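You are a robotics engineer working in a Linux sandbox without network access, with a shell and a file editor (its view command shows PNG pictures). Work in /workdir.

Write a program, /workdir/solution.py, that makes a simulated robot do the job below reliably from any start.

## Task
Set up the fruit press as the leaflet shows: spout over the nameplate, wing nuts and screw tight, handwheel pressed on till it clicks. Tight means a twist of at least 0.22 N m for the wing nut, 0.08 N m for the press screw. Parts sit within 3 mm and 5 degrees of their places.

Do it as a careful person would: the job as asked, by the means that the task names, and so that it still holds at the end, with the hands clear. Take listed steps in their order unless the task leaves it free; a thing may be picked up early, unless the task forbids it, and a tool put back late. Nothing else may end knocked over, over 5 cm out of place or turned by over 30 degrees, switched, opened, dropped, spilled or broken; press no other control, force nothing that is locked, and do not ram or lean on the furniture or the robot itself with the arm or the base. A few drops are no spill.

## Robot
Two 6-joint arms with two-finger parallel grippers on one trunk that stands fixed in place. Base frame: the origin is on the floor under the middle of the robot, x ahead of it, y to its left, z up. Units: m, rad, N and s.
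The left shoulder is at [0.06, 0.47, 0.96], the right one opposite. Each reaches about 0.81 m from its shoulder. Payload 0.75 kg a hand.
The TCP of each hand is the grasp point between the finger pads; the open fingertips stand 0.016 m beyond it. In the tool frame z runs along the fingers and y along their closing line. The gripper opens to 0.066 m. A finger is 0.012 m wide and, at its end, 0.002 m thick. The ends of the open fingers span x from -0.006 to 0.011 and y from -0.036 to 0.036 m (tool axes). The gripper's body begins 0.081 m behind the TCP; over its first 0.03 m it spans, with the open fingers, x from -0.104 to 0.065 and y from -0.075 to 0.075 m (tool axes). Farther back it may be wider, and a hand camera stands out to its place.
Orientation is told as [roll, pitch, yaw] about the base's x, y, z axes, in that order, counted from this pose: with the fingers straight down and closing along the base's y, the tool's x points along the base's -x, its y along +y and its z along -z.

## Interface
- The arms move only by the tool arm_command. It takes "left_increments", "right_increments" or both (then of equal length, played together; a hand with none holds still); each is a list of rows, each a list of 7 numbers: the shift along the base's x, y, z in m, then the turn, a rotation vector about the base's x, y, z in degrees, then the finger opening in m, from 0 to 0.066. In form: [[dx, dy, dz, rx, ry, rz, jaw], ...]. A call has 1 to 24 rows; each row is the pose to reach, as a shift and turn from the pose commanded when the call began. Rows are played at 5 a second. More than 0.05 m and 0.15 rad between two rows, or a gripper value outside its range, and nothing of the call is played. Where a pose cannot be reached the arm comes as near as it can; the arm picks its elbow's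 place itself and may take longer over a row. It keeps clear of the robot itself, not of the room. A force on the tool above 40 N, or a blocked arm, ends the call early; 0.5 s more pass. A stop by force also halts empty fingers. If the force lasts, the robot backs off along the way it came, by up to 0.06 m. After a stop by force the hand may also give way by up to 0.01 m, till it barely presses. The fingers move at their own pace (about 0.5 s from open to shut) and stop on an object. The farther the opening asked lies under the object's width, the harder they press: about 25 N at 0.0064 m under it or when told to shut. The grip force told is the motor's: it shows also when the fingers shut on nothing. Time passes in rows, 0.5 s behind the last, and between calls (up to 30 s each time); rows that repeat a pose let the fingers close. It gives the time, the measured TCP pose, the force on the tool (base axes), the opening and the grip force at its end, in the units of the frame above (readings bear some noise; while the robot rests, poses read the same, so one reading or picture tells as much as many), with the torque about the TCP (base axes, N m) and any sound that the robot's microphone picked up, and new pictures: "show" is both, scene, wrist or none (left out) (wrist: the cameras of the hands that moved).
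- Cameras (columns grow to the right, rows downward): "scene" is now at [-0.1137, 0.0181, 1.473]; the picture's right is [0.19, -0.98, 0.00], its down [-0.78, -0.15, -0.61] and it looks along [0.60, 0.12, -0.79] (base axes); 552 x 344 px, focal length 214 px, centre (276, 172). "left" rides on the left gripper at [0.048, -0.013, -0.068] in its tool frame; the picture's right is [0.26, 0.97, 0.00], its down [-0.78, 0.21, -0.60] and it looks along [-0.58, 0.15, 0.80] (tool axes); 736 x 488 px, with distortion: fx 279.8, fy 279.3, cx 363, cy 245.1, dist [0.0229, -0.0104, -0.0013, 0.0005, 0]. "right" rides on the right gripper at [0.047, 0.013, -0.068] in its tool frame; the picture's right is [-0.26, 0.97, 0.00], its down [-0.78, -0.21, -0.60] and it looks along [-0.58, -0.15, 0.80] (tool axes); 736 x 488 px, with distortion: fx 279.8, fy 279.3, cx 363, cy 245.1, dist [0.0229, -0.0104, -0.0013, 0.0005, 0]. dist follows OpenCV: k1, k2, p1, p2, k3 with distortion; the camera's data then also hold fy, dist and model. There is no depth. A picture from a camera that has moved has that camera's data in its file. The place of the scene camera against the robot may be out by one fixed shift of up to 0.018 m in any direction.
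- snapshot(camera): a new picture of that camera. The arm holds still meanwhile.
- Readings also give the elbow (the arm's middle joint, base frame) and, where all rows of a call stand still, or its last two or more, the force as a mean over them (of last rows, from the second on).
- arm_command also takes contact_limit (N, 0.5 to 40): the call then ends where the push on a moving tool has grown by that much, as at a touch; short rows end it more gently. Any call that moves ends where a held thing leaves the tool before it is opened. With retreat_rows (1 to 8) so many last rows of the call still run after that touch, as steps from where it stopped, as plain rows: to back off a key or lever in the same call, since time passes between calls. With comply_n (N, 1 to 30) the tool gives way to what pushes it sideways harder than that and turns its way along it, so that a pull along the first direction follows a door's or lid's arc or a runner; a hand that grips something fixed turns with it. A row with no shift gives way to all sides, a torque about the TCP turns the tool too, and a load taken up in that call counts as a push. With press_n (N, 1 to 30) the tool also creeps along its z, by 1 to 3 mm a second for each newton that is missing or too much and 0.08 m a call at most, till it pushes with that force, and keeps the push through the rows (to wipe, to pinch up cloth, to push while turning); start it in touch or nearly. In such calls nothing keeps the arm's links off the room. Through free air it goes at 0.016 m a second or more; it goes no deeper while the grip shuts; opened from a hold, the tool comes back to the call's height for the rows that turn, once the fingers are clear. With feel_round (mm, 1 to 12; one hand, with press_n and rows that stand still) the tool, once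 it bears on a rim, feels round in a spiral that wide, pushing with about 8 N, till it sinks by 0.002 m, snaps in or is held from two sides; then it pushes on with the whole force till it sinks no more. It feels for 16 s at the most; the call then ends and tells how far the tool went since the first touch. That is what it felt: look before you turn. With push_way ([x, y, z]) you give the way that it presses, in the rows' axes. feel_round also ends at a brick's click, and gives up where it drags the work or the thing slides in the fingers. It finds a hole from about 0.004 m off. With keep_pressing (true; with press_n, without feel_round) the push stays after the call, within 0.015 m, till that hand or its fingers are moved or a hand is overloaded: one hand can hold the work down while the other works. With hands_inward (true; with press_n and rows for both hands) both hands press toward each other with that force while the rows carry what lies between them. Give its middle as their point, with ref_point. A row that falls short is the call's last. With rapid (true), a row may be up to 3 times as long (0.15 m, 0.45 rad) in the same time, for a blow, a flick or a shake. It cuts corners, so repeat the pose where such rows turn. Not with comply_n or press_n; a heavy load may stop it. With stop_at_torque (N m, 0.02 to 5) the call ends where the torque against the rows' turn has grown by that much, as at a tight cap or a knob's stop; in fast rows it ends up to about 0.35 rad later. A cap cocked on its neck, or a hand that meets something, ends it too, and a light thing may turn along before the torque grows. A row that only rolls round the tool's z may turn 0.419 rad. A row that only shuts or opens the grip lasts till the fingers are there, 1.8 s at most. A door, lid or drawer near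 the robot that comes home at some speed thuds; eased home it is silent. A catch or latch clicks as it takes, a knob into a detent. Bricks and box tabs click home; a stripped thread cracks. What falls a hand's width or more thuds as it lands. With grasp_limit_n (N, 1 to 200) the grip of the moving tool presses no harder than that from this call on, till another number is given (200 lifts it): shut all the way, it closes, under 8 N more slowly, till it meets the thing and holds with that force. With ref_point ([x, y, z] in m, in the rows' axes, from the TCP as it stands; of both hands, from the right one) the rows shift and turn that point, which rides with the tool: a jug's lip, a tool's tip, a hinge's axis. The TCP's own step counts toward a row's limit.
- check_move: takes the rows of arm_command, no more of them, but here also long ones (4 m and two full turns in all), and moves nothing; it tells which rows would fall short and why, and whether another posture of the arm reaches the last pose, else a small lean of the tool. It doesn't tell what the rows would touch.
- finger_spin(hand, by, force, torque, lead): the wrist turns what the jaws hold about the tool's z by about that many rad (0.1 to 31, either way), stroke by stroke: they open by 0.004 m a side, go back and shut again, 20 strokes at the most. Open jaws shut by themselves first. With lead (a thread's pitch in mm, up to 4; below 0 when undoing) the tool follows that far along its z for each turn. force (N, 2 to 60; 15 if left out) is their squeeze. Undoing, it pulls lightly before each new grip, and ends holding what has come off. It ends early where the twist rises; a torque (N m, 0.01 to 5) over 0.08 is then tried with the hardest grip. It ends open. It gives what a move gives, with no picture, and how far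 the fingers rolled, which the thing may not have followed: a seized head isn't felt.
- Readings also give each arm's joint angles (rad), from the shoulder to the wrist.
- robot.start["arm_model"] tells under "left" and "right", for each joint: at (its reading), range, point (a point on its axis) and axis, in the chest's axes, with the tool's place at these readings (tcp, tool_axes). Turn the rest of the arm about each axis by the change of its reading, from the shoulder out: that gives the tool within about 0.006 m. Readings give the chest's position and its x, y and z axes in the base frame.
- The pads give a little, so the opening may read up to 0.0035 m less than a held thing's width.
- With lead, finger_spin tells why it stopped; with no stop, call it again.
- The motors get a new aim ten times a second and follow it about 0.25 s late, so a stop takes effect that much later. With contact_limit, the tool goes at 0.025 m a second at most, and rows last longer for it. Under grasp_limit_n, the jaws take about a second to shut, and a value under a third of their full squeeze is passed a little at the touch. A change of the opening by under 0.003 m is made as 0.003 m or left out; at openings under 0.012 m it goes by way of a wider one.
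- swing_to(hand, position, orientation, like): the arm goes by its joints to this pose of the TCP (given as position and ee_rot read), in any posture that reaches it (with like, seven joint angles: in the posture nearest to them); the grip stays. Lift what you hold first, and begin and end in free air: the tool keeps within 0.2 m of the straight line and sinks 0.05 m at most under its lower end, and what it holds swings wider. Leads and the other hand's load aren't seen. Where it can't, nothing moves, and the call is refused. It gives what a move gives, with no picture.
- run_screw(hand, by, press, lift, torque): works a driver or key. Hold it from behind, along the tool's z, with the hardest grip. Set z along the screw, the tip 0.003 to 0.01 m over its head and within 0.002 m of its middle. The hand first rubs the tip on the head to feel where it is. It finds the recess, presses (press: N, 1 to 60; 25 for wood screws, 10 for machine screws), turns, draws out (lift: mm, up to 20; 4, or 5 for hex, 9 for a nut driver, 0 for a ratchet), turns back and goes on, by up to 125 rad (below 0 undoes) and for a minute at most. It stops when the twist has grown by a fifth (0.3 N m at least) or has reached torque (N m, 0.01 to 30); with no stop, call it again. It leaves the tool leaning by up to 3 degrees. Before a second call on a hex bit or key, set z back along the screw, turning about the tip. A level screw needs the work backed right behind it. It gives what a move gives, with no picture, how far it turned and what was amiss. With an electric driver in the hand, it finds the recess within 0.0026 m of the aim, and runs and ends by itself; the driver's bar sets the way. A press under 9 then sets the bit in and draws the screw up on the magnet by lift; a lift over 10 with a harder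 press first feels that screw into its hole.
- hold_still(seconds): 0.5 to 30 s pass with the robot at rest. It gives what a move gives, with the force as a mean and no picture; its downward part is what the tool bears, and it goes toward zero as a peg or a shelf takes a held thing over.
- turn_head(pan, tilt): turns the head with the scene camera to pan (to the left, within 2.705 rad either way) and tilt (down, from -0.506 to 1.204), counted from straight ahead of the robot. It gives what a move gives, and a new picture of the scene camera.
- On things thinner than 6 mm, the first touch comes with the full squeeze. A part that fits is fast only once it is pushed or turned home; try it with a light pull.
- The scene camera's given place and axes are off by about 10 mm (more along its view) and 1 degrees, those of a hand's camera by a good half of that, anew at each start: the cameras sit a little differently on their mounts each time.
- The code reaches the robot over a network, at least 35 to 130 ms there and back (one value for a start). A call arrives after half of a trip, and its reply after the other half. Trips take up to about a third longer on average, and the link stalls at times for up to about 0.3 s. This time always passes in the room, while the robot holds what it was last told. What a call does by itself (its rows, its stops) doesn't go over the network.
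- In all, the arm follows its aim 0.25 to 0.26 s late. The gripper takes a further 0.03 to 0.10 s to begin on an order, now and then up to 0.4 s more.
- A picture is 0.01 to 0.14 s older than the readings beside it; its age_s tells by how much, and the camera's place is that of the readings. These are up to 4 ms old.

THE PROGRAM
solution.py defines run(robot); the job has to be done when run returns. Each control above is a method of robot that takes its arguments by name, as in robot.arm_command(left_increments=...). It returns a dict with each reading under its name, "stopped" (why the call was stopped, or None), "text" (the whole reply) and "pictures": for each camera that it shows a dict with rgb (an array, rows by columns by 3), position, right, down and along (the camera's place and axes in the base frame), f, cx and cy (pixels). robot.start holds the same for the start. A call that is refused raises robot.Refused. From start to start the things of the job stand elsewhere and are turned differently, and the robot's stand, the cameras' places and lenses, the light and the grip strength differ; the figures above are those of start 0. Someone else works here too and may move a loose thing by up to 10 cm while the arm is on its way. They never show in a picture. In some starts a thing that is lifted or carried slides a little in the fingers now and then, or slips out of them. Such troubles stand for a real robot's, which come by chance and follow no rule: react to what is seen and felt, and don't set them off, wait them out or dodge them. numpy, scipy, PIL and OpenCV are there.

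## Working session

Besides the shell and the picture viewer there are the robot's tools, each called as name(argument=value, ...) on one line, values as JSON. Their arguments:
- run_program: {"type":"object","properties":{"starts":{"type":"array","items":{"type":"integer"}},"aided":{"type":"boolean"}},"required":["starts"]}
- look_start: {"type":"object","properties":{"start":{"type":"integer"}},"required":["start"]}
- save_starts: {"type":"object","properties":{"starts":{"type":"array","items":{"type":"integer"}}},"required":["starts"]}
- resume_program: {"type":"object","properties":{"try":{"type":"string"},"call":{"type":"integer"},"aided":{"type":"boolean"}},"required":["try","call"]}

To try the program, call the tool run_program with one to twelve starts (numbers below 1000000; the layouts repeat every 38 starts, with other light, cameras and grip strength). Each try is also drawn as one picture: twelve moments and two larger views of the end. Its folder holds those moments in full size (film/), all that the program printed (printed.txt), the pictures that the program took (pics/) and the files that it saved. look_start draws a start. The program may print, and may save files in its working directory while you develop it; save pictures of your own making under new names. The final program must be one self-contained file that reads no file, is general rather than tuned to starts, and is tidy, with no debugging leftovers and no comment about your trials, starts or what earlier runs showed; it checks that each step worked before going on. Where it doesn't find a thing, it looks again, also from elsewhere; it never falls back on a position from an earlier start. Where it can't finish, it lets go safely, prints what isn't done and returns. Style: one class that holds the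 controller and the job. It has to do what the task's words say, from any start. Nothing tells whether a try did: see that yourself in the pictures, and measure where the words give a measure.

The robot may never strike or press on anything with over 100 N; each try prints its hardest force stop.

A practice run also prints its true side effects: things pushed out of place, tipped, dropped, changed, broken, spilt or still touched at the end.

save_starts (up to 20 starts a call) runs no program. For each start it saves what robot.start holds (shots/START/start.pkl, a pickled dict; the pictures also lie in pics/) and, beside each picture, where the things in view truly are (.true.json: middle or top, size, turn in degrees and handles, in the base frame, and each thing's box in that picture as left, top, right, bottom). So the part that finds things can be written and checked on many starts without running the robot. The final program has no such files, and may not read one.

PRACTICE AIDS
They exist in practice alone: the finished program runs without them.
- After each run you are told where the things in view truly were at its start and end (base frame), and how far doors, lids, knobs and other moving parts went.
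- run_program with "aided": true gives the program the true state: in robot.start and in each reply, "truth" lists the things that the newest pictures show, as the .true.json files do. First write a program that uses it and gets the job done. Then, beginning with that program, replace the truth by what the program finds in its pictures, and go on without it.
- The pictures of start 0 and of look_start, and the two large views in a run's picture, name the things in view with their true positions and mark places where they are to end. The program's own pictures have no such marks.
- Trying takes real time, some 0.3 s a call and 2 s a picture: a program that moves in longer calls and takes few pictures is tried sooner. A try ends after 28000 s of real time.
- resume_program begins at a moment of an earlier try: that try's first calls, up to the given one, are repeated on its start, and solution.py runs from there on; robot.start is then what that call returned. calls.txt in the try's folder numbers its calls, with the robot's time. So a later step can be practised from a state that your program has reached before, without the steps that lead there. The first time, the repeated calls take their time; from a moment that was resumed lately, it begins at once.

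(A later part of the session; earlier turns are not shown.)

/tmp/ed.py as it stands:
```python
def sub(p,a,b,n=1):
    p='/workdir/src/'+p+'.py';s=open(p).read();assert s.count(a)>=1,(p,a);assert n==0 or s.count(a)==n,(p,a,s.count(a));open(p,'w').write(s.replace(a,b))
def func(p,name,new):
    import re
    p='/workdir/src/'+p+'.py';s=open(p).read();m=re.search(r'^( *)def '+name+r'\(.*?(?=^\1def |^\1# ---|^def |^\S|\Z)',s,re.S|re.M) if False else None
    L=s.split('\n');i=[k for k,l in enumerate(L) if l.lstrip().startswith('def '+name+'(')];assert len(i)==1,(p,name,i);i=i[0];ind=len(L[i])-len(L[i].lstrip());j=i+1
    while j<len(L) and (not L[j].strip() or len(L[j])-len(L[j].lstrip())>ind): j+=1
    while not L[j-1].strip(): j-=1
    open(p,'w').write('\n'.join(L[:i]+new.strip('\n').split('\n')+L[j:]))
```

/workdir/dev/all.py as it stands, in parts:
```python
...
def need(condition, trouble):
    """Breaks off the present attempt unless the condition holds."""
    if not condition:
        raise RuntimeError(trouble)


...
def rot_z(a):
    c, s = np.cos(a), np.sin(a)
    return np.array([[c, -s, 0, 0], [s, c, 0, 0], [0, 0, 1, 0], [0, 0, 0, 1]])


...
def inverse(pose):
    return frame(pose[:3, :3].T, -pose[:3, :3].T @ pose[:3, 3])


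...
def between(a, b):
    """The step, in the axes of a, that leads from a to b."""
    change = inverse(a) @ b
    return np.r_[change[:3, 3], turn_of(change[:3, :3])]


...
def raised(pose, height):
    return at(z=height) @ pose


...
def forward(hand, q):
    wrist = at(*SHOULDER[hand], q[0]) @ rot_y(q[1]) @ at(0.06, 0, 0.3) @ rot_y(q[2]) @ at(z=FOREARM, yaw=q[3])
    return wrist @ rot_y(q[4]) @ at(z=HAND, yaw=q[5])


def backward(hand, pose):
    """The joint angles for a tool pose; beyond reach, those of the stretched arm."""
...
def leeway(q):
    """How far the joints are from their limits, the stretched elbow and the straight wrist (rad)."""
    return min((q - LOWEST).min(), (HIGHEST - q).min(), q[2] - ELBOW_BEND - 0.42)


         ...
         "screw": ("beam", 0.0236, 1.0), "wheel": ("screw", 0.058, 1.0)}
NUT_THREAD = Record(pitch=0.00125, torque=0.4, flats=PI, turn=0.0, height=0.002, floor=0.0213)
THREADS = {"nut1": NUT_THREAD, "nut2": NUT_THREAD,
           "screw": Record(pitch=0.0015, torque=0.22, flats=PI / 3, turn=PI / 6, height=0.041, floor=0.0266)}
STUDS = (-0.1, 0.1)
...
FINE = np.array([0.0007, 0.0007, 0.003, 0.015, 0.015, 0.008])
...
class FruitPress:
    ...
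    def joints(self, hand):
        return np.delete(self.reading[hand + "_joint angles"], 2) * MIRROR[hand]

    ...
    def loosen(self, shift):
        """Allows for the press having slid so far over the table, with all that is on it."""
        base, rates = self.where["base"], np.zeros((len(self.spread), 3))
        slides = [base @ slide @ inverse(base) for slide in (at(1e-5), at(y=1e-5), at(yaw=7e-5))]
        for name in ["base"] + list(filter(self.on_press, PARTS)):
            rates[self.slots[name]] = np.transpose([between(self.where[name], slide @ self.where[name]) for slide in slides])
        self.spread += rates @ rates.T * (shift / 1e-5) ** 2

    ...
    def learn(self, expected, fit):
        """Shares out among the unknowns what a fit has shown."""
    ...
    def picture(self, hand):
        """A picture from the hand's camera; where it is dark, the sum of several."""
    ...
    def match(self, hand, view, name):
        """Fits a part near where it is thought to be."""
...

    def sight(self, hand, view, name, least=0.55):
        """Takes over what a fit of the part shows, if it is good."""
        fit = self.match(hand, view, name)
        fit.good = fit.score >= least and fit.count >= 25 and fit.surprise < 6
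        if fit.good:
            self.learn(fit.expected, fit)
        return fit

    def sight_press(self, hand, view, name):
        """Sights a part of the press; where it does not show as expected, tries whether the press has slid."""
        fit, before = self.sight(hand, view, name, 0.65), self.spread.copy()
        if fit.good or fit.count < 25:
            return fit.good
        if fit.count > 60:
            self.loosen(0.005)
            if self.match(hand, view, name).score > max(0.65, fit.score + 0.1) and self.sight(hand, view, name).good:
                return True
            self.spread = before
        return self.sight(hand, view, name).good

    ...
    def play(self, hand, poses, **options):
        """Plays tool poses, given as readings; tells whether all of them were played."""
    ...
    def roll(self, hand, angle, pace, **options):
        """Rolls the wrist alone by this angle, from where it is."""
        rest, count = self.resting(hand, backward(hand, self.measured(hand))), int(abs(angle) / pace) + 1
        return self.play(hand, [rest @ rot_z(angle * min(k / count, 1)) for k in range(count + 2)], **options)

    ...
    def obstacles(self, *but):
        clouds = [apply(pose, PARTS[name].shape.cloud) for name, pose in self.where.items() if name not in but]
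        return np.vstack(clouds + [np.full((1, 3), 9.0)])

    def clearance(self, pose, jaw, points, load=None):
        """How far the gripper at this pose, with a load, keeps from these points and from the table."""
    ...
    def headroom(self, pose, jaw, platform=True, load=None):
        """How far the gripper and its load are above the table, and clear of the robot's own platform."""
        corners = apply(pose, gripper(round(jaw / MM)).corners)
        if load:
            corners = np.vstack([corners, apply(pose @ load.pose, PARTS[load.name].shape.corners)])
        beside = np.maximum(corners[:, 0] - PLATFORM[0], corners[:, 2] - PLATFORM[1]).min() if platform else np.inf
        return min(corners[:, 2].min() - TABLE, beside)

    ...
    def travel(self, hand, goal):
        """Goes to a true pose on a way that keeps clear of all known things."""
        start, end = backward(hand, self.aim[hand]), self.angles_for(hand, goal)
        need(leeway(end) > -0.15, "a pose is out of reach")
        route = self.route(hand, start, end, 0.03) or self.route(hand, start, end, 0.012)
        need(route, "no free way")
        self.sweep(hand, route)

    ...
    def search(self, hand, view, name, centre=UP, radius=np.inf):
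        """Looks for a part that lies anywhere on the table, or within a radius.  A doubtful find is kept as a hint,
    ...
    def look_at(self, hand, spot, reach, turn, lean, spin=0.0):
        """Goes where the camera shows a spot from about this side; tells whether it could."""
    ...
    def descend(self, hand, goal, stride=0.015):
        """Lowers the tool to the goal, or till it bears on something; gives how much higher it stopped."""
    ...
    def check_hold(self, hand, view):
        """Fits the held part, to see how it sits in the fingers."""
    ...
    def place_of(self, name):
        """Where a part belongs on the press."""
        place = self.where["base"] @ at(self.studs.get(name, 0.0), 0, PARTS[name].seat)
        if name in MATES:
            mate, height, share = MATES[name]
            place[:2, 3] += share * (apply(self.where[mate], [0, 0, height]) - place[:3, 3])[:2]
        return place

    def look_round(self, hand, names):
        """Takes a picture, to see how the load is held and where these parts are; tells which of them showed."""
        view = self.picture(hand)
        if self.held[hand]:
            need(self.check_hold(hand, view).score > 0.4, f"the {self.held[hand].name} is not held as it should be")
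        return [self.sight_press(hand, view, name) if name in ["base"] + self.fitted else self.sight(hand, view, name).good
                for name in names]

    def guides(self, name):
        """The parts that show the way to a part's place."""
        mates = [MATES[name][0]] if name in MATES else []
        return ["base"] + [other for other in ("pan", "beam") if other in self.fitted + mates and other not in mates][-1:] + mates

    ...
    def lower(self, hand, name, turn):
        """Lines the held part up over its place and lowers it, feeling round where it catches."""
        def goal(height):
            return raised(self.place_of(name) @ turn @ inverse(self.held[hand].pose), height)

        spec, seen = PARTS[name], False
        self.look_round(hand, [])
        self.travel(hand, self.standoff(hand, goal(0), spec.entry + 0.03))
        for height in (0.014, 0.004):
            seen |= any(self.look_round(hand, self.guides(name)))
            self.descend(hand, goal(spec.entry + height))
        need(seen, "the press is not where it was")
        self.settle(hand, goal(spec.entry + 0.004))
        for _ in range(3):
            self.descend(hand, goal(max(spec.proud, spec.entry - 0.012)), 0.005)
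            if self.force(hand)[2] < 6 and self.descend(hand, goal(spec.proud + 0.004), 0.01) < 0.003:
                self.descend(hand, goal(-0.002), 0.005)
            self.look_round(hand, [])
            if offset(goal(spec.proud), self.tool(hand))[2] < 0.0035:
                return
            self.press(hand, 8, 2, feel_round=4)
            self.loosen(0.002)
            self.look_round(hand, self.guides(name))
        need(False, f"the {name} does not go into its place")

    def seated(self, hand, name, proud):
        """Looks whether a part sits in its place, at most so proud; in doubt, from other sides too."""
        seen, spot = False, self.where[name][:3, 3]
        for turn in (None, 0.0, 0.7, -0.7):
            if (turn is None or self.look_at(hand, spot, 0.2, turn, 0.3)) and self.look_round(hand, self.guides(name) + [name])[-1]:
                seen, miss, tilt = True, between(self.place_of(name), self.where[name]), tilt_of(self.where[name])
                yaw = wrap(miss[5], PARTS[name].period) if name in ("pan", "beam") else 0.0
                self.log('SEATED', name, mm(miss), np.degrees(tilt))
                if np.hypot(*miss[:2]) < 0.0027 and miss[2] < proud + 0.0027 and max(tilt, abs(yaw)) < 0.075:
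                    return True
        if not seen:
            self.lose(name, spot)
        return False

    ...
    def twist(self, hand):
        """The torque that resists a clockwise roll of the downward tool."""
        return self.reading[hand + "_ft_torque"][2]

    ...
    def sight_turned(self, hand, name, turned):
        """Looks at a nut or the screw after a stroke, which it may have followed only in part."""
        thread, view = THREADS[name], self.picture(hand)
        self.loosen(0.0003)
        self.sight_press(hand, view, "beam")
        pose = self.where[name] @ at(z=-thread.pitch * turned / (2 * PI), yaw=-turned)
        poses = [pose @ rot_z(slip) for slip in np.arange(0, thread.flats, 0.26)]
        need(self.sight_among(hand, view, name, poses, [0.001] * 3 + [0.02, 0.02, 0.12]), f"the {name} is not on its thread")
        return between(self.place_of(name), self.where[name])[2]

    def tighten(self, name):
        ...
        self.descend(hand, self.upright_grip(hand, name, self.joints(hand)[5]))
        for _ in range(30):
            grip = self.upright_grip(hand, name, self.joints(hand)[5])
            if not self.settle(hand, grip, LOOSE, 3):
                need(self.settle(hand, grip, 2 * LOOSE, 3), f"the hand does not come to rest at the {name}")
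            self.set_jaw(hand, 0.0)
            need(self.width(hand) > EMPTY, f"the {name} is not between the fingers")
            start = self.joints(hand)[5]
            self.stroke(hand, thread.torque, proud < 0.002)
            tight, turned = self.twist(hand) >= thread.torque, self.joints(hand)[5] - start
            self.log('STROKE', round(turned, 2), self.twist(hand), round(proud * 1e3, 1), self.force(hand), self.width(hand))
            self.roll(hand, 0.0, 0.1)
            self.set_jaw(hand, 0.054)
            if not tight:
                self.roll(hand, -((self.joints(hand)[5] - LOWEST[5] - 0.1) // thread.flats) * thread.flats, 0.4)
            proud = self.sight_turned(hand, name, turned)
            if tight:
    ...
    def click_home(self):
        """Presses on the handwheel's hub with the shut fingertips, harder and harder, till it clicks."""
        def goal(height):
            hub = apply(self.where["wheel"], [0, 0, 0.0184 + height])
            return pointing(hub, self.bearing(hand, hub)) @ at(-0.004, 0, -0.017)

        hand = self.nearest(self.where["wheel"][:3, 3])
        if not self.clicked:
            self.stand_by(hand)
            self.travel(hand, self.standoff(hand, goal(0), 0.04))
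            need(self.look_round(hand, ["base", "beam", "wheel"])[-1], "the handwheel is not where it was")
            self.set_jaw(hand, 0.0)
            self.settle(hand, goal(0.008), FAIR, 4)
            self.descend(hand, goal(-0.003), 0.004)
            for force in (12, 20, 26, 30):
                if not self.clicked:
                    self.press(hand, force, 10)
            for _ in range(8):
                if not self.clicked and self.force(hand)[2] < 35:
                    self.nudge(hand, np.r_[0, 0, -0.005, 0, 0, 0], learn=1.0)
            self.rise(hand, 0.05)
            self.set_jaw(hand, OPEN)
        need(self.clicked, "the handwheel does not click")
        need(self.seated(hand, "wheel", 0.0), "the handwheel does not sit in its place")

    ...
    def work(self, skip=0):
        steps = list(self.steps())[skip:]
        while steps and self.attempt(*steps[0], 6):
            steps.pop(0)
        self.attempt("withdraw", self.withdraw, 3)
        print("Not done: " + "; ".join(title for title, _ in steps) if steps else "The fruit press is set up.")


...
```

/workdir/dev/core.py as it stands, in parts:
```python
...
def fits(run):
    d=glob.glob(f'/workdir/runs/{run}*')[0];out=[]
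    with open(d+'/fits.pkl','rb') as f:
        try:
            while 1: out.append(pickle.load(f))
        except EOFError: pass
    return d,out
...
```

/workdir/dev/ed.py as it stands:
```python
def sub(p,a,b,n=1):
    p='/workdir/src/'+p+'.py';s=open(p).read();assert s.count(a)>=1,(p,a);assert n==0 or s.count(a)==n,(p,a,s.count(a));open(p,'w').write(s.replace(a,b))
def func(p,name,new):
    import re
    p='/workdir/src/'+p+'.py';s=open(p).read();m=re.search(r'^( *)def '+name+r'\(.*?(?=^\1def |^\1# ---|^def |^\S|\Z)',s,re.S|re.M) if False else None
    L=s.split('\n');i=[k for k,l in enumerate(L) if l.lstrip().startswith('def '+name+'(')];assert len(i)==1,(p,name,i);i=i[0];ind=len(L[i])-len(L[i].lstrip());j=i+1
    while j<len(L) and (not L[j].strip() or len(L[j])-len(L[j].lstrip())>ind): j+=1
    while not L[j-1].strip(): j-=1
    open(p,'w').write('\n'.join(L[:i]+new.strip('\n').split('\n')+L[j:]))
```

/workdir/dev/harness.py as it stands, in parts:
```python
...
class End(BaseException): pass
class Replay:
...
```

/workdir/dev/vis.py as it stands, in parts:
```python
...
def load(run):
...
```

View /workdir/dev/v.png

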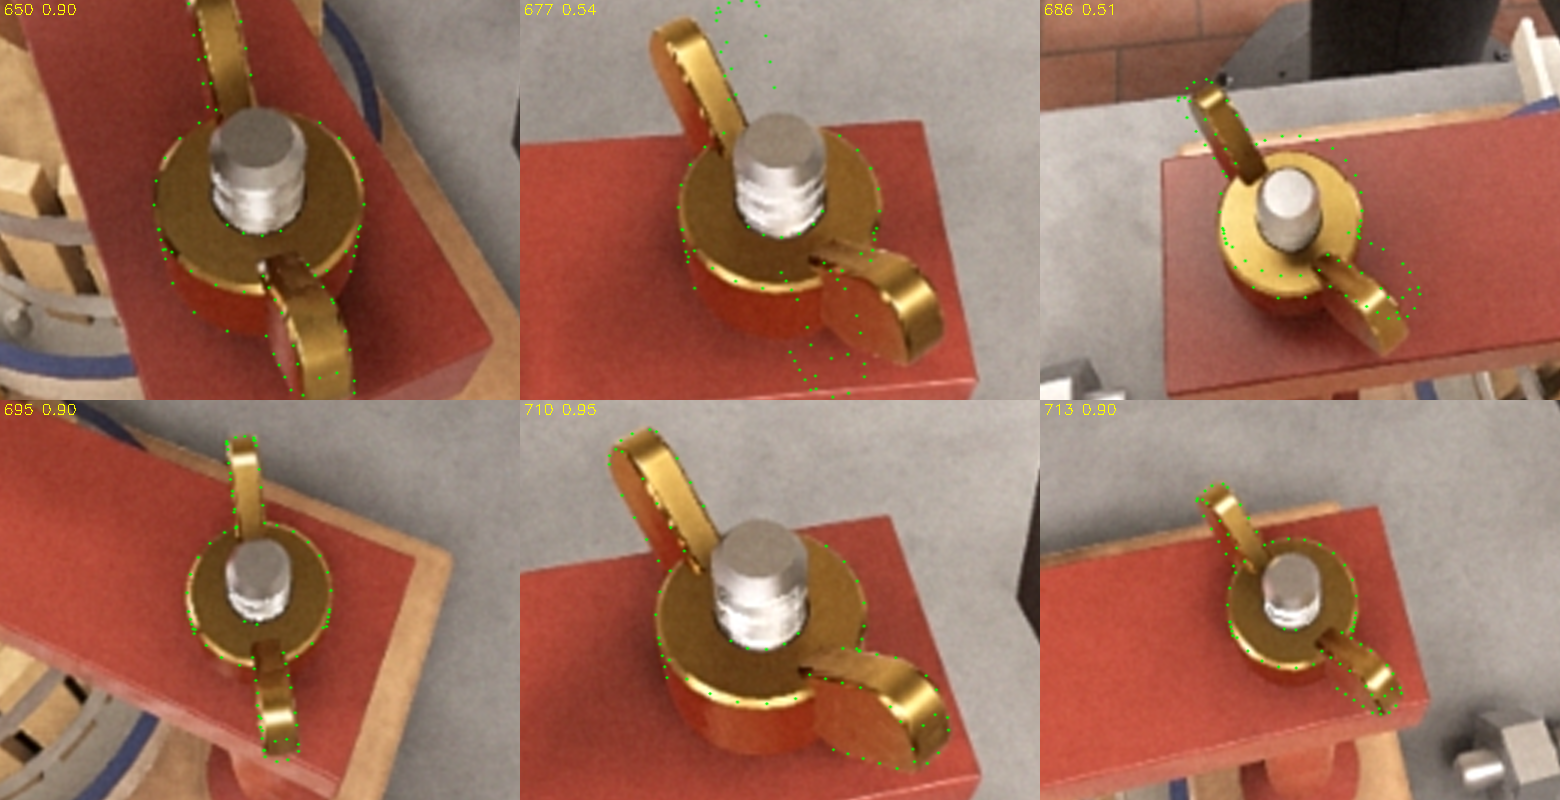

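```bash
cd /workdir; for s in 132 114; do ls -l --time-style=full-iso runs/037_start$s/state_*.n | awk '{print $7, $9}' | sort | sed 's/\.[0-9]* runs.*state_/ /' | tr '\n' ' '; echo; done; python3 - <<'E'
import sys;sys.path.insert(0,'/workdir/dev')
from ed import *
func('e_ctl','sight','''
    def sight(self, hand, view, name, least=0.55):
        """Takes over what a fit of the part shows, if it is good; the less of it shows, the better it has to be."""
        fit = self.match(hand, view, name)
        fit.good = fit.score >= (least if fit.count >= 25 else 0.8) and fit.surprise < 6
        if fit.good:
            self.learn(fit.expected, fit)
        return fit
''')
func('e_ctl','sight_press','''
    def sight_press(self, hand, view, name):
        """Sights a part of the press; where it does not show as expected, tries whether the press has slid."""
        fit, before = self.match(hand, view, name), self.spread.copy()
        if fit.count > 60 and (fit.score < 0.65 or fit.surprise > 6):
            self.loosen(0.005)
            if self.match(hand, view, name).score < max(0.65, fit.score + 0.1 * (fit.surprise < 6)):
                self.spread = before
        return self.sight(hand, view, name)
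''')
func('g_job','look_round','''
    def look_round(self, hand, names):
        """Takes a picture, to see how the load is held and where these parts are; gives their fits."""
        view = self.picture(hand)
        if self.held[hand]:
            need(self.check_hold(hand, view).score > 0.4, f"the {self.held[hand].name} is not held as it should be")
        return [(self.sight_press if name in ["base"] + self.fitted else self.sight)(hand, view, name) for name in names]
''')
sub('g_job','''        spec, seen = PARTS[name], False
''','''        spec, scores = PARTS[name], []
''')
sub('g_job','''            seen |= any(self.look_round(hand, self.guides(name)))
            self.descend(hand, goal(spec.entry + height))
        need(seen, "the press is not where it was")
''','''            scores += [fit.score for fit in self.look_round(hand, self.guides(name)) if fit.count]
            need(max(scores, default=1) > 0.4, "the press is not where it was")
            self.descend(hand, goal(spec.entry + height))
''')
sub('g_job','''            if (turn is None or self.look_at(hand, spot, 0.2, turn, 0.3)) and self.look_round(hand, self.guides(name) + [name])[-1]:
''','''            if turn is not None and not self.look_at(hand, spot, 0.2, turn, 0.3):
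                continue
            fit = self.look_round(hand, self.guides(name) + [name])[-1]
            if fit.good and fit.count >= 25:
''')
sub('g_job','''["base", "beam", "wheel"])[-1], ''','''["base", "beam", "wheel"])[-1].good, ''')
sub('g_job','np.arange(0, thread.flats, 0.26)','np.arange(0, thread.flats, 0.09)')
func('g_job','stroke','''
    def stroke(self, hand, thread, proud):
        """Rolls the wrist on to the end of its range, or till the torque is there: slowly near the seat, and by small
        steps for a while after any resistance."""
        wary, near = 0, self.joints(hand)[5] + (proud - 0.0012) / thread.pitch * 2 * PI
        for _ in range(120):
            left, free = np.array([HIGHEST[5] - 0.35, near]) - self.joints(hand)[5]
            wary = 10 if self.twist(hand) > 0.14 else wary - 1
            if self.twist(hand) >= thread.torque or left < (-0.3 if wary > 0 else 0.05):
                return
            if wary > 0:
                self.play(hand, [self.aim[hand] @ rot_z(0.03)] * 3)
                self.log('more', self.twist(hand), self.joints(hand)[5], backward(hand, self.aim[hand])[5])
            elif not self.roll(hand, min(left, max(free, thread.creep)), 0.14 if free > 0.5 else 0.05, stop_at_torque=0.12):
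                wary = 4
''')
sub('g_job','self.stroke(hand, thread.torque, proud < 0.002)','self.stroke(hand, thread, proud)')
sub('d_const','torque=0.4, flats=PI, turn=0.0, height=0.002, floor=0.0213','torque=0.4, creep=0.35, flats=PI, turn=0.0, height=0.002, floor=0.02')
sub('d_const','torque=0.22, ','torque=0.22, creep=0.15, ')
sub('g_job','''        return between(self.place_of(name), self.where[name])[2]
''','''        return (inverse(self.where["beam"]) @ self.where[name])[2, 3] - PARTS[name].seat + PARTS["beam"].seat
''')
E
python3 -c "import solution"; grep -n "sight_press" src/*; sed -n '/MARK nameplatef/,/TROUBLE.*no free/p' runs/037_start124/dev.txt | grep -E "PLAN|TROUBLE"; sed -n '/MARK nameplatef/,/TROUBLE.*no free/p' runs/037_start118/dev.txt | grep -E "PLAN|TROUBLE"
```

```text
21:55:47 partsf.n 21:57:05 reachd.n 21:57:30 nameplatef.n 21:58:51 panp.n 22:02:11 basketp.n 22:02:55 bagp.n 22:04:01 platep.n 22:05:10 blockp.n 22:07:00 beamp.n 22:07:45 nut1p.n 22:15:48 nut1t.n 22:16:41 nut2p.n 22:24:11 nut2t.n 22:24:56 screwp.n 22:30:53 screwt.n 22:31:38 wheelp.n 22:32:12 homep.n 22:32:15 withdraww.n 
21:56:05 partsf.n 21:57:46 reachd.n 21:58:11 nameplatef.n 22:04:49 withdraww.n 
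src/e_ctl.py:169:    def sight_press(self, hand, view, name):
src/g_job.py:16:        return [(self.sight_press if name in ["base"] + self.fitted else self.sight)(hand, view, name) for name in names]
src/g_job.py:127:        self.sight_press(hand, view, "beam")
167 PLAN pan left last 0.33 lean 0.0 drawback 0.0 0.9 s
189 TROUBLE put on the pan the press is not where it was
209 PLAN pan left last 0.33 lean 0.0 drawback 0.0 0.7 s
228 TROUBLE put on the pan the press is not where it was
232 TROUBLE put on the pan no free way
185 PLAN pan left last 0.49 lean 0.0 drawback 0.0 1.0 s
204 TROUBLE put on the pan the press is not where it was
208 TROUBLE put on the pan no free way
```

```bash
cd /workdir; cat >> dev/core.py <<'E'
def replay(run,tag,cls=None,until=10**9):
    "offline: a program state at a mark, fed with the logged replies"
    os.chdir('/tmp');r=Replay(run,until);d=r.d;cls=cls or Quiet;s=cls.__new__(cls);s.__dict__.update(pickle.load(open(f'{d}/state_{tag}.pkl','rb')));s.base_n=0;s.robot=r;r.n=int(open(f'{d}/state_{tag}.n').read());return s
class Quiet(Dev):
    def log(s,*a): s.verbose and print(s.robot.n,*a)
    def keep(s,*a): pass
    def mark(s,*a): pass
E
cat > /tmp/t.py <<'E'
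import sys;sys.path.insert(0,'/workdir/dev')
from core import *
class T(Quiet):
    verbose=False
    def sight(s,hand,view,name,least=.55):
        fit=s.match(hand,view,name);fit.good=fit.score>=least and fit.count>=25 and fit.surprise<6
        if fit.good: s.learn(fit.expected,fit)
        return fit
    def settle(s,hand,goal,care=FINE,tries=6):
        need(care is not FINE,'x');return super().settle(hand,goal,care,tries)
    def route(s,hand,start,end,margin):
        r=super().route(hand,start,end,margin)
        if r is None and margin<.02:
            print(s.robot.n,'FAIL',start,end,leeway(start),leeway(end));pts=s.obstacles()
            for q in (start,end):
                for h in (0,.02,.04,.09,.15):
                    p=raised(forward(hand,q),h);b=backward(hand,p);p=forward(hand,b+s.error[hand][:6]);print(h,p[:3,3],round(leeway(b),2),s.clearance(p,0,pts,s.held[hand]),s.headroom(p,0,load=s.held[hand]))
            raise End()
        return r
for run in ('037_start124','037_start118'):
    s=replay(run,'nameplatef',T)
    try: s.work(3)
    except End: pass
E
python3 /tmp/t.py
```

```text
put on the pan: x
put on the pan: x
232 FAIL [-0.9474  0.4724  1.5284  0.0373  1.0581  1.204 ] [-0.0217  0.719   1.351   0.0067  1.0395  1.9884] 0.6775917122983476 0.4309752316968366
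0 [0.3473 0.0879 0.8767] 0.68 0.011662235 0.1030362134192333
0.02 [0.3471 0.0879 0.8967] 0.7 0.011683725 0.11337923000806222
0.04 [0.3469 0.0878 0.9168] 0.73 0.011587508 0.11325598387991376
0.09 [0.3466 0.0877 0.9668] 0.75 0.024441585 0.11306702582945477
0.15 [0.3463 0.0877 1.0268] 0.57 0.05 0.16437306181956235
0 [0.5716 0.4645 0.8041] 0.43 0.030536085 0.04003439452326252
0.02 [0.5715 0.4643 0.8241] 0.46 0.04413833 0.0600894054188702
0.04 [0.5715 0.4642 0.8441] 0.49 0.05 0.08012830175866625
0.09 [0.5713 0.4639 0.8942] 0.56 0.05 0.1301545687367326
0.15 [0.5711 0.4636 0.9542] 0.51 0.05 0.19015354573671683
put on the pan: x
208 FAIL [-0.9552  0.9016  0.7148  0.0973  1.5227 -2.1984] [-0.2239  0.5919  1.5736 -0.0613  0.9752  1.4923] 0.09739289181724237 0.5581280354697612
0 [0.4034 0.0118 0.8878] 0.1 0.011694752 0.08063630666412797
0.02 [0.4035 0.0117 0.9078] 0.03 0.011650205 0.08070239709912136
0.04 [0.4036 0.0117 0.9278] -0.05 0.011614375 0.08082073772898896
0.09 [0.4012 0.0156 0.9761] -0.42 0.023798455 0.10232463840903849
0.15 [0.3891 0.033  1.0253] -0.42 0.05 0.15139825800883366
0 [0.5105 0.354  0.8096] 0.56 0.0278982 0.03942066583192538
0.02 [0.5105 0.3539 0.8295] 0.59 0.037658393 0.05938723648582778
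0.04 [0.5104 0.3537 0.8494] 0.63 0.05 0.07934680127533222
0.09 [0.5102 0.3534 0.8993] 0.7 0.05 0.12925818365548336
0.15 [0.5101 0.3532 0.9592] 0.72 0.05 0.18918406223413253
```

```bash
cd /workdir; python3 - <<'E'
import sys;sys.path.insert(0,'/workdir/dev')
from ed import *
sub('e_ctl','''        route = self.route(hand, start, end, 0.03) or self.route(hand, start, end, 0.012)
''','''        route = next(filter(None, (self.route(hand, start, end, margin) for margin in (0.03, 0.012, 0.005))), None)
''')
E
python3 -c "import solution"; cat > dev/sum.py <<'E'
import sys,glob,re
for d in sorted(glob.glob(f'/workdir/runs/{sys.argv[1]}_*'),key=lambda d:int(d.split('start')[1])):
    S=int(d.split('start')[1]);L=open(d+'/dev.txt').read().split('\n');out=[]
    for l in L:
        if ' TROUBLE ' in l: out.append(l.replace(' TROUBLE ',':').replace('put on the ','').strip())
        if 'heard' in l and 'snap' not in l: out.append(l.split()[0]+':'+re.search(r"heard: [^']*",l).group(0))
    M=[l.split() for l in L if ' MARK ' in l]
    print(S,f'(L{S%38})',M[-1][0] if M else '',M[-2][2] if len(M)>1 else '','|',' ; '.join(out))
E
```

```text
(no output)
```

run_program(starts=[152,154,156,157,158,159,160,161,162,163,164,165], aided=true)

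```text
start 152: the program ran to its end; ended at 249 s after 149 calls; force stops 0; side effects: none; picture: runs/038_start152/film.png
truly, at the start (base frame, m): press base middle [0.58, 0.089, 0.833], turned -100.0 degrees; juice pan middle [0.633, 0.354, 0.752], turned 106.0 degrees; slatted basket middle [0.67, -0.123, 0.775], turned -87.0 degrees; apple pulp bag middle [0.675, -0.282, 0.77], turned 57.0 degrees; pressing plate middle [0.632, 0.524, 0.763], turned 24.0 degrees; thrust block middle [0.44, 0.34, 0.753], turned 38.0 degrees; press beam middle [0.412, 0.063, 0.752], turned -98.0 degrees; wing nut middle [0.43, 0.501, 0.75], turned -102.0 degrees; wing nut middle [0.482, -0.371, 0.75], turned -67.0 degrees; press screw middle [0.555, -0.255, 0.751], turned 173.0 degrees; handwheel middle [0.436, -0.142, 0.75], turned 169.0 degrees; screw holder middle [0.546, -0.175, 0.765], turned -90.0 degrees
truly, at the end (base frame, m): press base middle [0.426, 0.072, 0.833], turned -147.0 degrees; juice pan middle [0.633, 0.354, 0.752], turned 106.0 degrees; slatted basket middle [0.67, -0.123, 0.775], turned -87.0 degrees; apple pulp bag middle [0.675, -0.282, 0.77], turned 57.0 degrees; pressing plate middle [0.632, 0.524, 0.763], turned 24.0 degrees; thrust block middle [0.44, 0.34, 0.753], turned 38.0 degrees; press beam middle [0.468, 0.441, 0.752], turned 22.0 degrees; wing nut middle [0.43, 0.501, 0.75], turned -102.0 degrees; wing nut middle [0.482, -0.371, 0.75], turned -67.0 degrees; press screw middle [0.555, -0.255, 0.751], turned 173.0 degrees; handwheel middle [0.436, -0.142, 0.75], turned 169.0 degrees
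draw the base within reach: the base is not where it was
draw the base within reach: the base is not where it was
draw the base within reach: the base is not where it was
draw the base within reach: the base is not where it was
draw the base within reach: the base is not where it was
draw the base within reach: the base is not where it was
Not done: draw the base within reach; find the nameplate; put on the pan; put on the basket; put on the bag; put on the plate; put on the block; put on the beam; put on the nut1; tighten the nut1; put on the nut2; tighten the nut2; put on the screw; tighten the screw; put on the wheel; press the handwheel home

start 154: the program ran to its end; ended at 235 s after 108 calls; force stops 0; side effects: none; picture: runs/038_start154/film.png
truly, at the start (base frame, m): press base middle [0.519, 0.024, 0.833], turned 106.0 degrees; juice pan middle [0.526, 0.358, 0.752], turned 165.0 degrees; slatted basket middle [0.424, -0.214, 0.775], turned 32.0 degrees; apple pulp bag middle [0.58, -0.381, 0.77], turned -79.0 degrees; pressing plate middle [0.329, 0.408, 0.763], turned 174.0 degrees; thrust block middle [0.334, 0.309, 0.753], turned -134.0 degrees; press beam middle [0.301, 0.027, 0.752], turned -89.0 degrees; wing nut middle [0.342, 0.211, 0.75], turned 28.0 degrees; wing nut middle [0.453, -0.412, 0.75], turned -7.0 degrees; press screw middle [0.296, -0.438, 0.751], turned 91.0 degrees; handwheel middle [0.296, -0.279, 0.75], turned 5.0 degrees; screw holder middle [0.396, -0.325, 0.765], turned -90.0 degrees; juice pitcher middle [0.802, -0.472, 0.815], turned -70.0 degrees; fruit press leaflet middle [0.762, -0.027, 0.873], turned -93.0 degrees
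truly, at the end (base frame, m): press base middle [0.519, 0.024, 0.833], turned 106.0 degrees; juice pan middle [0.526, 0.358, 0.752], turned 165.0 degrees; slatted basket middle [0.424, -0.214, 0.775], turned 32.0 degrees; apple pulp bag middle [0.58, -0.381, 0.77], turned -79.0 degrees; pressing plate middle [0.329, 0.408, 0.763], turned 174.0 degrees; thrust block middle [0.334, 0.309, 0.753], turned -134.0 degrees; press beam middle [0.535, 0.22, 0.752], turned -22.0 degrees; wing nut middle [0.453, -0.412, 0.75], turned -7.0 degrees; press screw middle [0.296, -0.438, 0.751], turned 91.0 degrees; handwheel middle [0.296, -0.279, 0.75], turned 5.0 degrees; screw holder middle [0.396, -0.325, 0.765], turned -90.0 degrees
draw the base within reach: the base is not where it was
draw the base within reach: the base is not where it was
draw the base within reach: the base is not where it was
draw the base within reach: the base is not where it was
draw the base within reach: the base is not where it was
draw the base within reach: the base is not where it was
Not done: draw the base within reach; find the nameplate; put on the pan; put on the basket; put on the bag; put on the plate; put on the block; put on the beam; put on the nut1; tighten the nut1; put on the nut2; tighten the nut2; put on the screw; tighten the screw; put on the wheel; press the handwheel home

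start 156: the program ran to its end; ended at 683 s after 453 calls; force stops 0; side effects: none; picture: runs/038_start156/film.png
truly, at the start (base frame, m): press base middle [0.545, 0.11, 0.833], turned 179.0 degrees; juice pan middle [0.567, 0.346, 0.752], turned -70.0 degrees; slatted basket middle [0.563, -0.133, 0.775], turned 79.0 degrees; apple pulp bag middle [0.591, -0.344, 0.77], turned 70.0 degrees; pressing plate middle [0.471, 0.524, 0.763], turned 61.0 degrees; thrust block middle [0.411, 0.34, 0.753], turned -18.0 degrees; press beam middle [0.355, 0.072, 0.752], turned 99.0 degrees; wing nut middle [0.312, 0.312, 0.75], turned 70.0 degrees; wing nut middle [0.325, -0.167, 0.75], turned 101.0 degrees; press screw middle [0.437, -0.346, 0.751], turned 159.0 degrees; handwheel middle [0.393, -0.145, 0.75], turned 31.0 degrees; screw holder middle [0.446, -0.225, 0.765], turned -90.0 degrees
truly, at the end (base frame, m): press base middle [0.35, 0.049, 0.833], turned 101.0 degrees; juice pan middle [0.364, 0.05, 0.782], turned 102.0 degrees; slatted basket middle [0.35, 0.049, 0.813], turned 114.0 degrees; apple pulp bag middle [0.591, -0.344, 0.77], turned 70.0 degrees; pressing plate middle [0.471, 0.524, 0.763], turned 61.0 degrees; thrust block middle [0.411, 0.34, 0.753], turned -18.0 degrees; press beam middle [0.394, 0.439, 0.752], turned -180.0 degrees; wing nut middle [0.312, 0.312, 0.75], turned 70.0 degrees; wing nut middle [0.325, -0.167, 0.75], turned 101.0 degrees; press screw middle [0.437, -0.346, 0.751], turned 159.0 degrees; handwheel middle [0.393, -0.145, 0.75], turned 31.0 degrees; screw holder middle [0.446, -0.225, 0.765], turned -90.0 degrees
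put on the basket: the basket does not sit in its place
put on the basket: not found: basket
put on the basket: not found: basket
put on the basket: not found: basket
put on the basket: not found: basket
put on the basket: not found: basket
Not done: put on the basket; put on the bag; put on the plate; put on the block; put on the beam; put on the nut1; tighten the nut1; put on the nut2; tighten the nut2; put on the screw; tighten the screw; put on the wheel; press the handwheel home

start 157: the program ran to its end; ended at 577 s after 399 calls; force stops 0; side effects: none; picture: runs/038_start157/film.png
truly, at the start (base frame, m): press base middle [0.505, 0.006, 0.833], turned -81.0 degrees; juice pan middle [0.503, 0.265, 0.752], turned -171.0 degrees; slatted basket middle [0.551, -0.459, 0.775], turned 118.0 degrees; apple pulp bag middle [0.245, -0.339, 0.77], turned -127.0 degrees; pressing plate middle [0.438, 0.467, 0.763], turned 75.0 degrees; thrust block middle [0.313, 0.291, 0.753], turned -109.0 degrees; press beam middle [0.298, 0.126, 0.752], turned 65.0 degrees; wing nut middle [0.361, -0.104, 0.75], turned 7.0 degrees; wing nut middle [0.343, -0.043, 0.75], turned -23.0 degrees; press screw middle [0.328, -0.476, 0.751], turned -132.0 degrees; handwheel middle [0.276, -0.169, 0.75], turned 168.0 degrees; screw holder middle [0.396, -0.325, 0.765], turned -90.0 degrees
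truly, at the end (base frame, m): press base middle [0.388, -0.058, 0.833], turned -70.0 degrees; juice pan middle [0.551, 0.32, 0.752], turned -147.0 degrees; slatted basket middle [0.551, -0.459, 0.775], turned 118.0 degrees; apple pulp bag middle [0.245, -0.339, 0.77], turned -127.0 degrees; pressing plate middle [0.438, 0.467, 0.763], turned 75.0 degrees; thrust block middle [0.313, 0.291, 0.753], turned -109.0 degrees; press beam middle [0.318, 0.36, 0.752], turned 158.0 degrees; wing nut middle [0.56, -0.281, 0.75], turned 23.0 degrees; wing nut middle [0.424, -0.475, 0.75], turned 1.0 degrees; press screw middle [0.328, -0.476, 0.751], turned -132.0 degrees; handwheel middle [0.276, -0.169, 0.75], turned 168.0 degrees; screw holder middle [0.396, -0.325, 0.765], turned -90.0 degrees
put on the pan: the pan is not held as it should be
put on the pan: the pan is not held as it should be
put on the pan: the pan is not held as it should be
put on the pan: the pan is not held as it should be
put on the pan: the pan is not held as it should be
put on the pan: the pan is not held as it should be
Not done: put on the pan; put on the basket; put on the bag; put on the plate; put on the block; put on the beam; put on the nut1; tighten the nut1; put on the nut2; tighten the nut2; put on the screw; tighten the screw; put on the wheel; press the handwheel home

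start 158: the program ran to its end; ended at 1341 s after 873 calls; force stops 0; side effects: none; picture: runs/038_start158/film.png
truly, at the start (base frame, m): press base middle [0.527, -0.024, 0.833], turned -101.0 degrees; juice pan middle [0.61, 0.247, 0.752], turned -177.0 degrees; slatted basket middle [0.569, -0.249, 0.775], turned 90.0 degrees; apple pulp bag middle [0.606, -0.43, 0.77], turned -103.0 degrees; pressing plate middle [0.444, 0.298, 0.763], turned 81.0 degrees; thrust block middle [0.374, 0.19, 0.753], turned 15.0 degrees; press beam middle [0.32, -0.032, 0.752], turned -76.0 degrees; wing nut middle [0.395, 0.115, 0.75], turned 94.0 degrees; wing nut middle [0.369, -0.303, 0.75], turned 106.0 degrees; press screw middle [0.501, -0.374, 0.751], turned -111.0 degrees; handwheel middle [0.313, -0.377, 0.75], turned 167.0 degrees; screw holder middle [0.446, -0.325, 0.765], turned -90.0 degrees
truly, at the end (base frame, m): press base middle [0.355, -0.087, 0.833], turned -81.0 degrees; juice pan middle [0.341, -0.091, 0.782], turned -84.0 degrees; slatted basket middle [0.356, -0.087, 0.809], turned 147.0 degrees; apple pulp bag middle [0.356, -0.086, 0.804], turned -65.0 degrees; pressing plate middle [0.358, -0.087, 0.839], turned -84.0 degrees; thrust block middle [0.358, -0.088, 0.865], turned -156.0 degrees; press beam middle [0.356, -0.088, 0.902], turned -81.0 degrees; wing nut middle [0.339, 0.012, 0.916], turned -89.0 degrees; wing nut middle [0.372, -0.186, 0.916], turned -155.0 degrees; press screw middle [0.356, -0.088, 0.913], turned -126.0 degrees; handwheel middle [0.356, -0.088, 0.944], turned -156.0 degrees; screw holder middle [0.446, -0.325, 0.765], turned -90.0 degrees
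The fruit press is set up.

start 159: the program ran to its end; ended at 1451 s after 898 calls; force stops 0; side effects: none; picture: runs/038_start159/film.png
truly, at the start (base frame, m): press base middle [0.458, -0.091, 0.833], turned -35.0 degrees; juice pan middle [0.552, 0.161, 0.752], turned 8.0 degrees; slatted basket middle [0.553, -0.339, 0.775], turned 178.0 degrees; apple pulp bag middle [0.599, -0.511, 0.77], turned -54.0 degrees; pressing plate middle [0.376, 0.274, 0.763], turned 96.0 degrees; thrust block middle [0.334, 0.126, 0.753], turned 172.0 degrees; press beam middle [0.237, 0.05, 0.752], turned -92.0 degrees; wing nut middle [0.38, 0.358, 0.75], turned 15.0 degrees; wing nut middle [0.449, -0.301, 0.75], turned -54.0 degrees; press screw middle [0.394, -0.605, 0.751], turned -31.0 degrees; handwheel middle [0.289, -0.453, 0.75], turned 177.0 degrees; screw holder middle [0.396, -0.375, 0.765], turned -90.0 degrees
truly, at the end (base frame, m): press base middle [0.39, -0.057, 0.833], turned -72.0 degrees; juice pan middle [0.375, -0.062, 0.782], turned -72.0 degrees; slatted basket middle [0.39, -0.057, 0.809], turned -112.0 degrees; apple pulp bag middle [0.39, -0.056, 0.804], turned -4.0 degrees; pressing plate middle [0.39, -0.059, 0.839], turned -64.0 degrees; thrust block middle [0.391, -0.059, 0.865], turned -141.0 degrees; press beam middle [0.389, -0.056, 0.902], turned -73.0 degrees; wing nut middle [0.359, 0.038, 0.916], turned -112.0 degrees; wing nut middle [0.42, -0.152, 0.916], turned 19.0 degrees; handwheel middle [0.389, -0.056, 0.944], turned -135.0 degrees; screw holder middle [0.396, -0.375, 0.765], turned -90.0 degrees
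find the parts: not found: basket
The fruit press is set up.

start 160: the program ran to its end; ended at 1086 s after 725 calls; force stops 0; side effects: none; picture: runs/038_start160/film.png
truly, at the start (base frame, m): press base middle [0.461, -0.066, 0.833], turned 73.0 degrees; juice pan middle [0.476, 0.267, 0.752], turned -38.0 degrees; slatted basket middle [0.523, -0.296, 0.775], turned 83.0 degrees; apple pulp bag middle [0.541, -0.502, 0.77], turned -175.0 degrees; pressing plate middle [0.317, 0.457, 0.763], turned 115.0 degrees; thrust block middle [0.235, 0.274, 0.753], turned 81.0 degrees; press beam middle [0.246, 0.073, 0.752], turned 123.0 degrees; wing nut middle [0.584, 0.117, 0.75], turned -38.0 degrees; wing nut middle [0.245, -0.198, 0.75], turned -82.0 degrees; press screw middle [0.223, -0.118, 0.751], turned -51.0 degrees; handwheel middle [0.332, -0.471, 0.75], turned -147.0 degrees; screw holder middle [0.346, -0.325, 0.765], turned -90.0 degrees; fruit press leaflet middle [0.733, 0.02, 0.873], turned -90.0 degrees
truly, at the end (base frame, m): press base middle [0.377, -0.044, 0.833], turned 99.0 degrees; juice pan middle [0.393, -0.042, 0.782], turned 99.0 degrees; slatted basket middle [0.377, -0.044, 0.809], turned 147.0 degrees; pressing plate middle [0.377, -0.045, 0.839], turned -29.0 degrees; thrust block middle [0.378, -0.045, 0.865], turned 144.0 degrees; press beam middle [0.377, -0.045, 0.902], turned 98.0 degrees; wing nut middle [0.362, 0.055, 0.916], turned -67.0 degrees; wing nut middle [0.392, -0.143, 0.916], turned 25.0 degrees; press screw middle [0.223, -0.118, 0.751], turned -51.0 degrees; handwheel middle [0.332, -0.471, 0.75], turned -147.0 degrees; screw holder middle [0.346, -0.325, 0.765], turned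 -90.0 degrees
put on the basket: the arm was stopped on its way
put on the block: the arm was stopped on its way
put on the screw: there is no way to carry the screw
put on the screw: there is no way to carry the screw
put on the screw: there is no way to carry the screw
put on the screw: there is no way to carry the screw
put on the screw: there is no way to carry the screw
put on the screw: there is no way to carry the screw
Not done: put on the screw; tighten the screw; put on the wheel; press the handwheel home

start 161: the program ran to its end; ended at 1475 s after 944 calls; force stops 0; side effects: none; picture: runs/038_start161/film.png
truly, at the start (base frame, m): press base middle [0.435, -0.018, 0.833], turned 13.0 degrees; juice pan middle [0.505, 0.365, 0.752], turned -8.0 degrees; slatted basket middle [0.543, -0.238, 0.775], turned 3.0 degrees; apple pulp bag middle [0.334, -0.432, 0.77], turned -29.0 degrees; pressing plate middle [0.288, 0.393, 0.763], turned 45.0 degrees; thrust block middle [0.459, 0.21, 0.753], turned 118.0 degrees; press beam middle [0.222, -0.056, 0.752], turned -99.0 degrees; wing nut middle [0.37, 0.164, 0.75], turned 97.0 degrees; wing nut middle [0.44, -0.252, 0.75], turned -84.0 degrees; press screw middle [0.505, -0.391, 0.751], turned -155.0 degrees; handwheel middle [0.234, -0.431, 0.75], turned 174.0 degrees; screw holder middle [0.346, -0.325, 0.765], turned -90.0 degrees; fruit press leaflet middle [0.74, 0.041, 0.873], turned -90.0 degrees
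truly, at the end (base frame, m): press base middle [0.377, -0.043, 0.833], turned 71.0 degrees; juice pan middle [0.391, -0.05, 0.782], turned 68.0 degrees; slatted basket middle [0.377, -0.043, 0.809], turned 40.0 degrees; pressing plate middle [0.377, -0.043, 0.839], turned -69.0 degrees; thrust block middle [0.377, -0.044, 0.865], turned 102.0 degrees; press beam middle [0.376, -0.044, 0.902], turned -109.0 degrees; wing nut middle [0.409, 0.052, 0.916], turned -63.0 degrees; wing nut middle [0.345, -0.138, 0.916], turned 27.0 degrees; press screw middle [0.376, -0.044, 0.913], turned 147.0 degrees; handwheel middle [0.376, -0.044, 0.944], turned -55.0 degrees; screw holder middle [0.346, -0.325, 0.765], turned -90.0 degrees
put on the pan: the hand was stopped
put on the pan: the hand was stopped
put on the nut1: the hand was stopped
The fruit press is set up.

start 162: the program ran to its end; ended at 669 s after 395 calls; force stops 0; side effects: none; picture: runs/038_start162/film.png
truly, at the start (base frame, m): press base middle [0.6, 0.171, 0.833], turned -107.0 degrees; juice pan middle [0.619, 0.433, 0.752], turned -85.0 degrees; slatted basket middle [0.638, -0.076, 0.775], turned 79.0 degrees; apple pulp bag middle [0.405, -0.237, 0.77], turned -9.0 degrees; pressing plate middle [0.462, 0.443, 0.763], turned -80.0 degrees; thrust block middle [0.365, 0.397, 0.753], turned 101.0 degrees; press beam middle [0.386, 0.161, 0.752], turned -92.0 degrees; wing nut middle [0.497, 0.59, 0.75], turned 36.0 degrees; wing nut middle [0.402, -0.327, 0.75], turned 10.0 degrees; press screw middle [0.445, -0.049, 0.751], turned -171.0 degrees; handwheel middle [0.693, -0.209, 0.75], turned 72.0 degrees; screw holder middle [0.496, -0.175, 0.765], turned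 -90.0 degrees
truly, at the end (base frame, m): press base middle [0.393, 0.056, 0.833], turned -92.0 degrees; juice pan middle [0.588, 0.453, 0.758], turned -90.0 degrees; slatted basket middle [0.638, -0.076, 0.775], turned 79.0 degrees; apple pulp bag middle [0.405, -0.237, 0.77], turned -9.0 degrees; pressing plate middle [0.462, 0.443, 0.763], turned -80.0 degrees; thrust block middle [0.365, 0.397, 0.753], turned 101.0 degrees; press beam middle [0.433, 0.532, 0.752], turned -1.0 degrees; wing nut middle [0.497, 0.59, 0.75], turned 36.0 degrees; wing nut middle [0.402, -0.327, 0.75], turned 10.0 degrees; press screw middle [0.487, -0.128, 0.751], turned 42.0 degrees; handwheel middle [0.693, -0.209, 0.75], turned 72.0 degrees
draw the base within reach: the arm was stopped on its way
put on the pan: the pan is not held as it should be
put on the pan: the arm was stopped on its way
put on the pan: not found: pan
put on the pan: not found: pan
put on the pan: not found: pan
put on the pan: not found: pan
Not done: put on the pan; put on the basket; put on the bag; put on the plate; put on the block; put on the beam; put on the nut1; tighten the nut1; put on the nut2; tighten the nut2; put on the screw; tighten the screw; put on the wheel; press the handwheel home

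start 163: the program ran to its end; ended at 628 s after 358 calls; force stops 0; side effects: none; picture: runs/038_start163/film.png
truly, at the start (base frame, m): press base middle [0.434, -0.075, 0.833], turned 13.0 degrees; juice pan middle [0.502, 0.197, 0.752], turned 176.0 degrees; slatted basket middle [0.479, -0.322, 0.775], turned 6.0 degrees; apple pulp bag middle [0.518, -0.438, 0.77], turned 4.0 degrees; pressing plate middle [0.34, 0.486, 0.763], turned -127.0 degrees; thrust block middle [0.278, 0.171, 0.753], turned -168.0 degrees; press beam middle [0.234, -0.064, 0.752], turned 100.0 degrees; wing nut middle [0.265, 0.11, 0.75], turned 178.0 degrees; wing nut middle [0.273, -0.216, 0.75], turned -158.0 degrees; press screw middle [0.254, -0.39, 0.751], turned 57.0 degrees; handwheel middle [0.272, -0.291, 0.75], turned 101.0 degrees; screw holder middle [0.346, -0.275, 0.765], turned -90.0 degrees
truly, at the end (base frame, m): press base middle [0.357, -0.039, 0.833], turned 74.0 degrees; juice pan middle [0.371, -0.04, 0.782], turned 82.0 degrees; slatted basket middle [0.479, -0.322, 0.775], turned 6.0 degrees; apple pulp bag middle [0.518, -0.438, 0.77], turned 4.0 degrees; pressing plate middle [0.34, 0.486, 0.763], turned -127.0 degrees; thrust block middle [0.278, 0.171, 0.753], turned -168.0 degrees; press beam middle [0.338, -0.444, 0.752], turned 22.0 degrees; wing nut middle [0.265, 0.11, 0.75], turned 178.0 degrees; wing nut middle [0.273, -0.216, 0.75], turned -158.0 degrees; press screw middle [0.254, -0.39, 0.751], turned 57.0 degrees; handwheel middle [0.272, -0.291, 0.75], turned 101.0 degrees; screw holder middle [0.346, -0.275, 0.765], turned -90.0 degrees
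put on the pan: the pan does not sit in its place
put on the pan: not found: pan
put on the pan: not found: pan
put on the pan: not found: pan
put on the pan: not found: pan
put on the pan: not found: pan
Not done: put on the pan; put on the basket; put on the bag; put on the plate; put on the block; put on the beam; put on the nut1; tighten the nut1; put on the nut2; tighten the nut2; put on the screw; tighten the screw; put on the wheel; press the handwheel home

start 164: the program ran to its end; ended at 568 s after 332 calls; force stops 0; side effects: none; picture: runs/038_start164/film.png
truly, at the start (base frame, m): press base middle [0.522, 0.006, 0.833], turned -91.0 degrees; juice pan middle [0.568, 0.414, 0.752], turned 41.0 degrees; slatted basket middle [0.694, -0.235, 0.775], turned -50.0 degrees; apple pulp bag middle [0.565, -0.419, 0.77], turned -12.0 degrees; pressing plate middle [0.366, 0.413, 0.763], turned -95.0 degrees; thrust block middle [0.383, 0.214, 0.753], turned 167.0 degrees; press beam middle [0.337, -0.029, 0.752], turned -70.0 degrees; wing nut middle [0.656, 0.143, 0.75], turned -120.0 degrees; wing nut middle [0.487, -0.213, 0.75], turned 157.0 degrees; press screw middle [0.46, -0.346, 0.751], turned 45.0 degrees; handwheel middle [0.343, -0.408, 0.75], turned -37.0 degrees; screw holder middle [0.446, -0.275, 0.765], turned -90.0 degrees
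truly, at the end (base frame, m): press base middle [0.393, -0.059, 0.833], turned -83.0 degrees; juice pan middle [0.574, 0.412, 0.752], turned 35.0 degrees; slatted basket middle [0.694, -0.235, 0.775], turned -50.0 degrees; apple pulp bag middle [0.57, -0.42, 0.77], turned -13.0 degrees; pressing plate middle [0.366, 0.413, 0.763], turned -95.0 degrees; thrust block middle [0.383, 0.214, 0.753], turned 167.0 degrees; press beam middle [0.519, -0.378, 0.752], turned -162.0 degrees; wing nut middle [0.487, -0.213, 0.75], turned 157.0 degrees; press screw middle [0.46, -0.346, 0.751], turned 45.0 degrees; handwheel middle [0.343, -0.408, 0.75], turned -37.0 degrees; screw holder middle [0.446, -0.275, 0.765], turned -90.0 degrees
put on the pan: the pan is not held as it should be
put on the pan: not found: pan
put on the pan: not found: pan
put on the pan: not found: pan
put on the pan: not found: pan
put on the pan: not found: pan
Not done: put on the pan; put on the basket; put on the bag; put on the plate; put on the block; put on the beam; put on the nut1; tighten the nut1; put on the nut2; tighten the nut2; put on the screw; tighten the screw; put on the wheel; press the handwheel home

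start 165: the program ran to its end; ended at 1357 s after 889 calls; force stops 0; side effects: none; picture: runs/038_start165/film.png
truly, at the start (base frame, m): press base middle [0.499, -0.028, 0.833], turned -86.0 degrees; juice pan middle [0.528, 0.244, 0.752], turned -106.0 degrees; slatted basket middle [0.538, -0.287, 0.775], turned 83.0 degrees; apple pulp bag middle [0.459, -0.436, 0.77], turned 21.0 degrees; pressing plate middle [0.443, 0.45, 0.763], turned -86.0 degrees; thrust block middle [0.277, 0.163, 0.753], turned 86.0 degrees; press beam middle [0.258, -0.159, 0.752], turned -88.0 degrees; wing nut middle [0.37, 0.097, 0.75], turned 21.0 degrees; wing nut middle [0.268, -0.328, 0.75], turned -99.0 degrees; press screw middle [0.35, -0.149, 0.751], turned -14.0 degrees; handwheel middle [0.608, -0.429, 0.75], turned -166.0 degrees; screw holder middle [0.396, -0.325, 0.765], turned -90.0 degrees
truly, at the end (base frame, m): press base middle [0.392, -0.059, 0.833], turned -86.0 degrees; juice pan middle [0.377, -0.062, 0.782], turned -87.0 degrees; slatted basket middle [0.392, -0.061, 0.809], turned 131.0 degrees; apple pulp bag middle [0.391, -0.062, 0.804], turned 41.0 degrees; pressing plate middle [0.391, -0.061, 0.839], turned 61.0 degrees; thrust block middle [0.391, -0.061, 0.865], turned 131.0 degrees; press beam middle [0.392, -0.059, 0.902], turned -86.0 degrees; wing nut middle [0.385, 0.04, 0.916], turned 111.0 degrees; wing nut middle [0.399, -0.159, 0.916], turned -172.0 degrees; press screw middle [0.392, -0.059, 0.913], turned -40.0 degrees; handwheel middle [0.392, -0.059, 0.944], turned -118.0 degrees; screw holder middle [0.396, -0.325, 0.765], turned -90.0 degrees
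The fruit press is set up.
```

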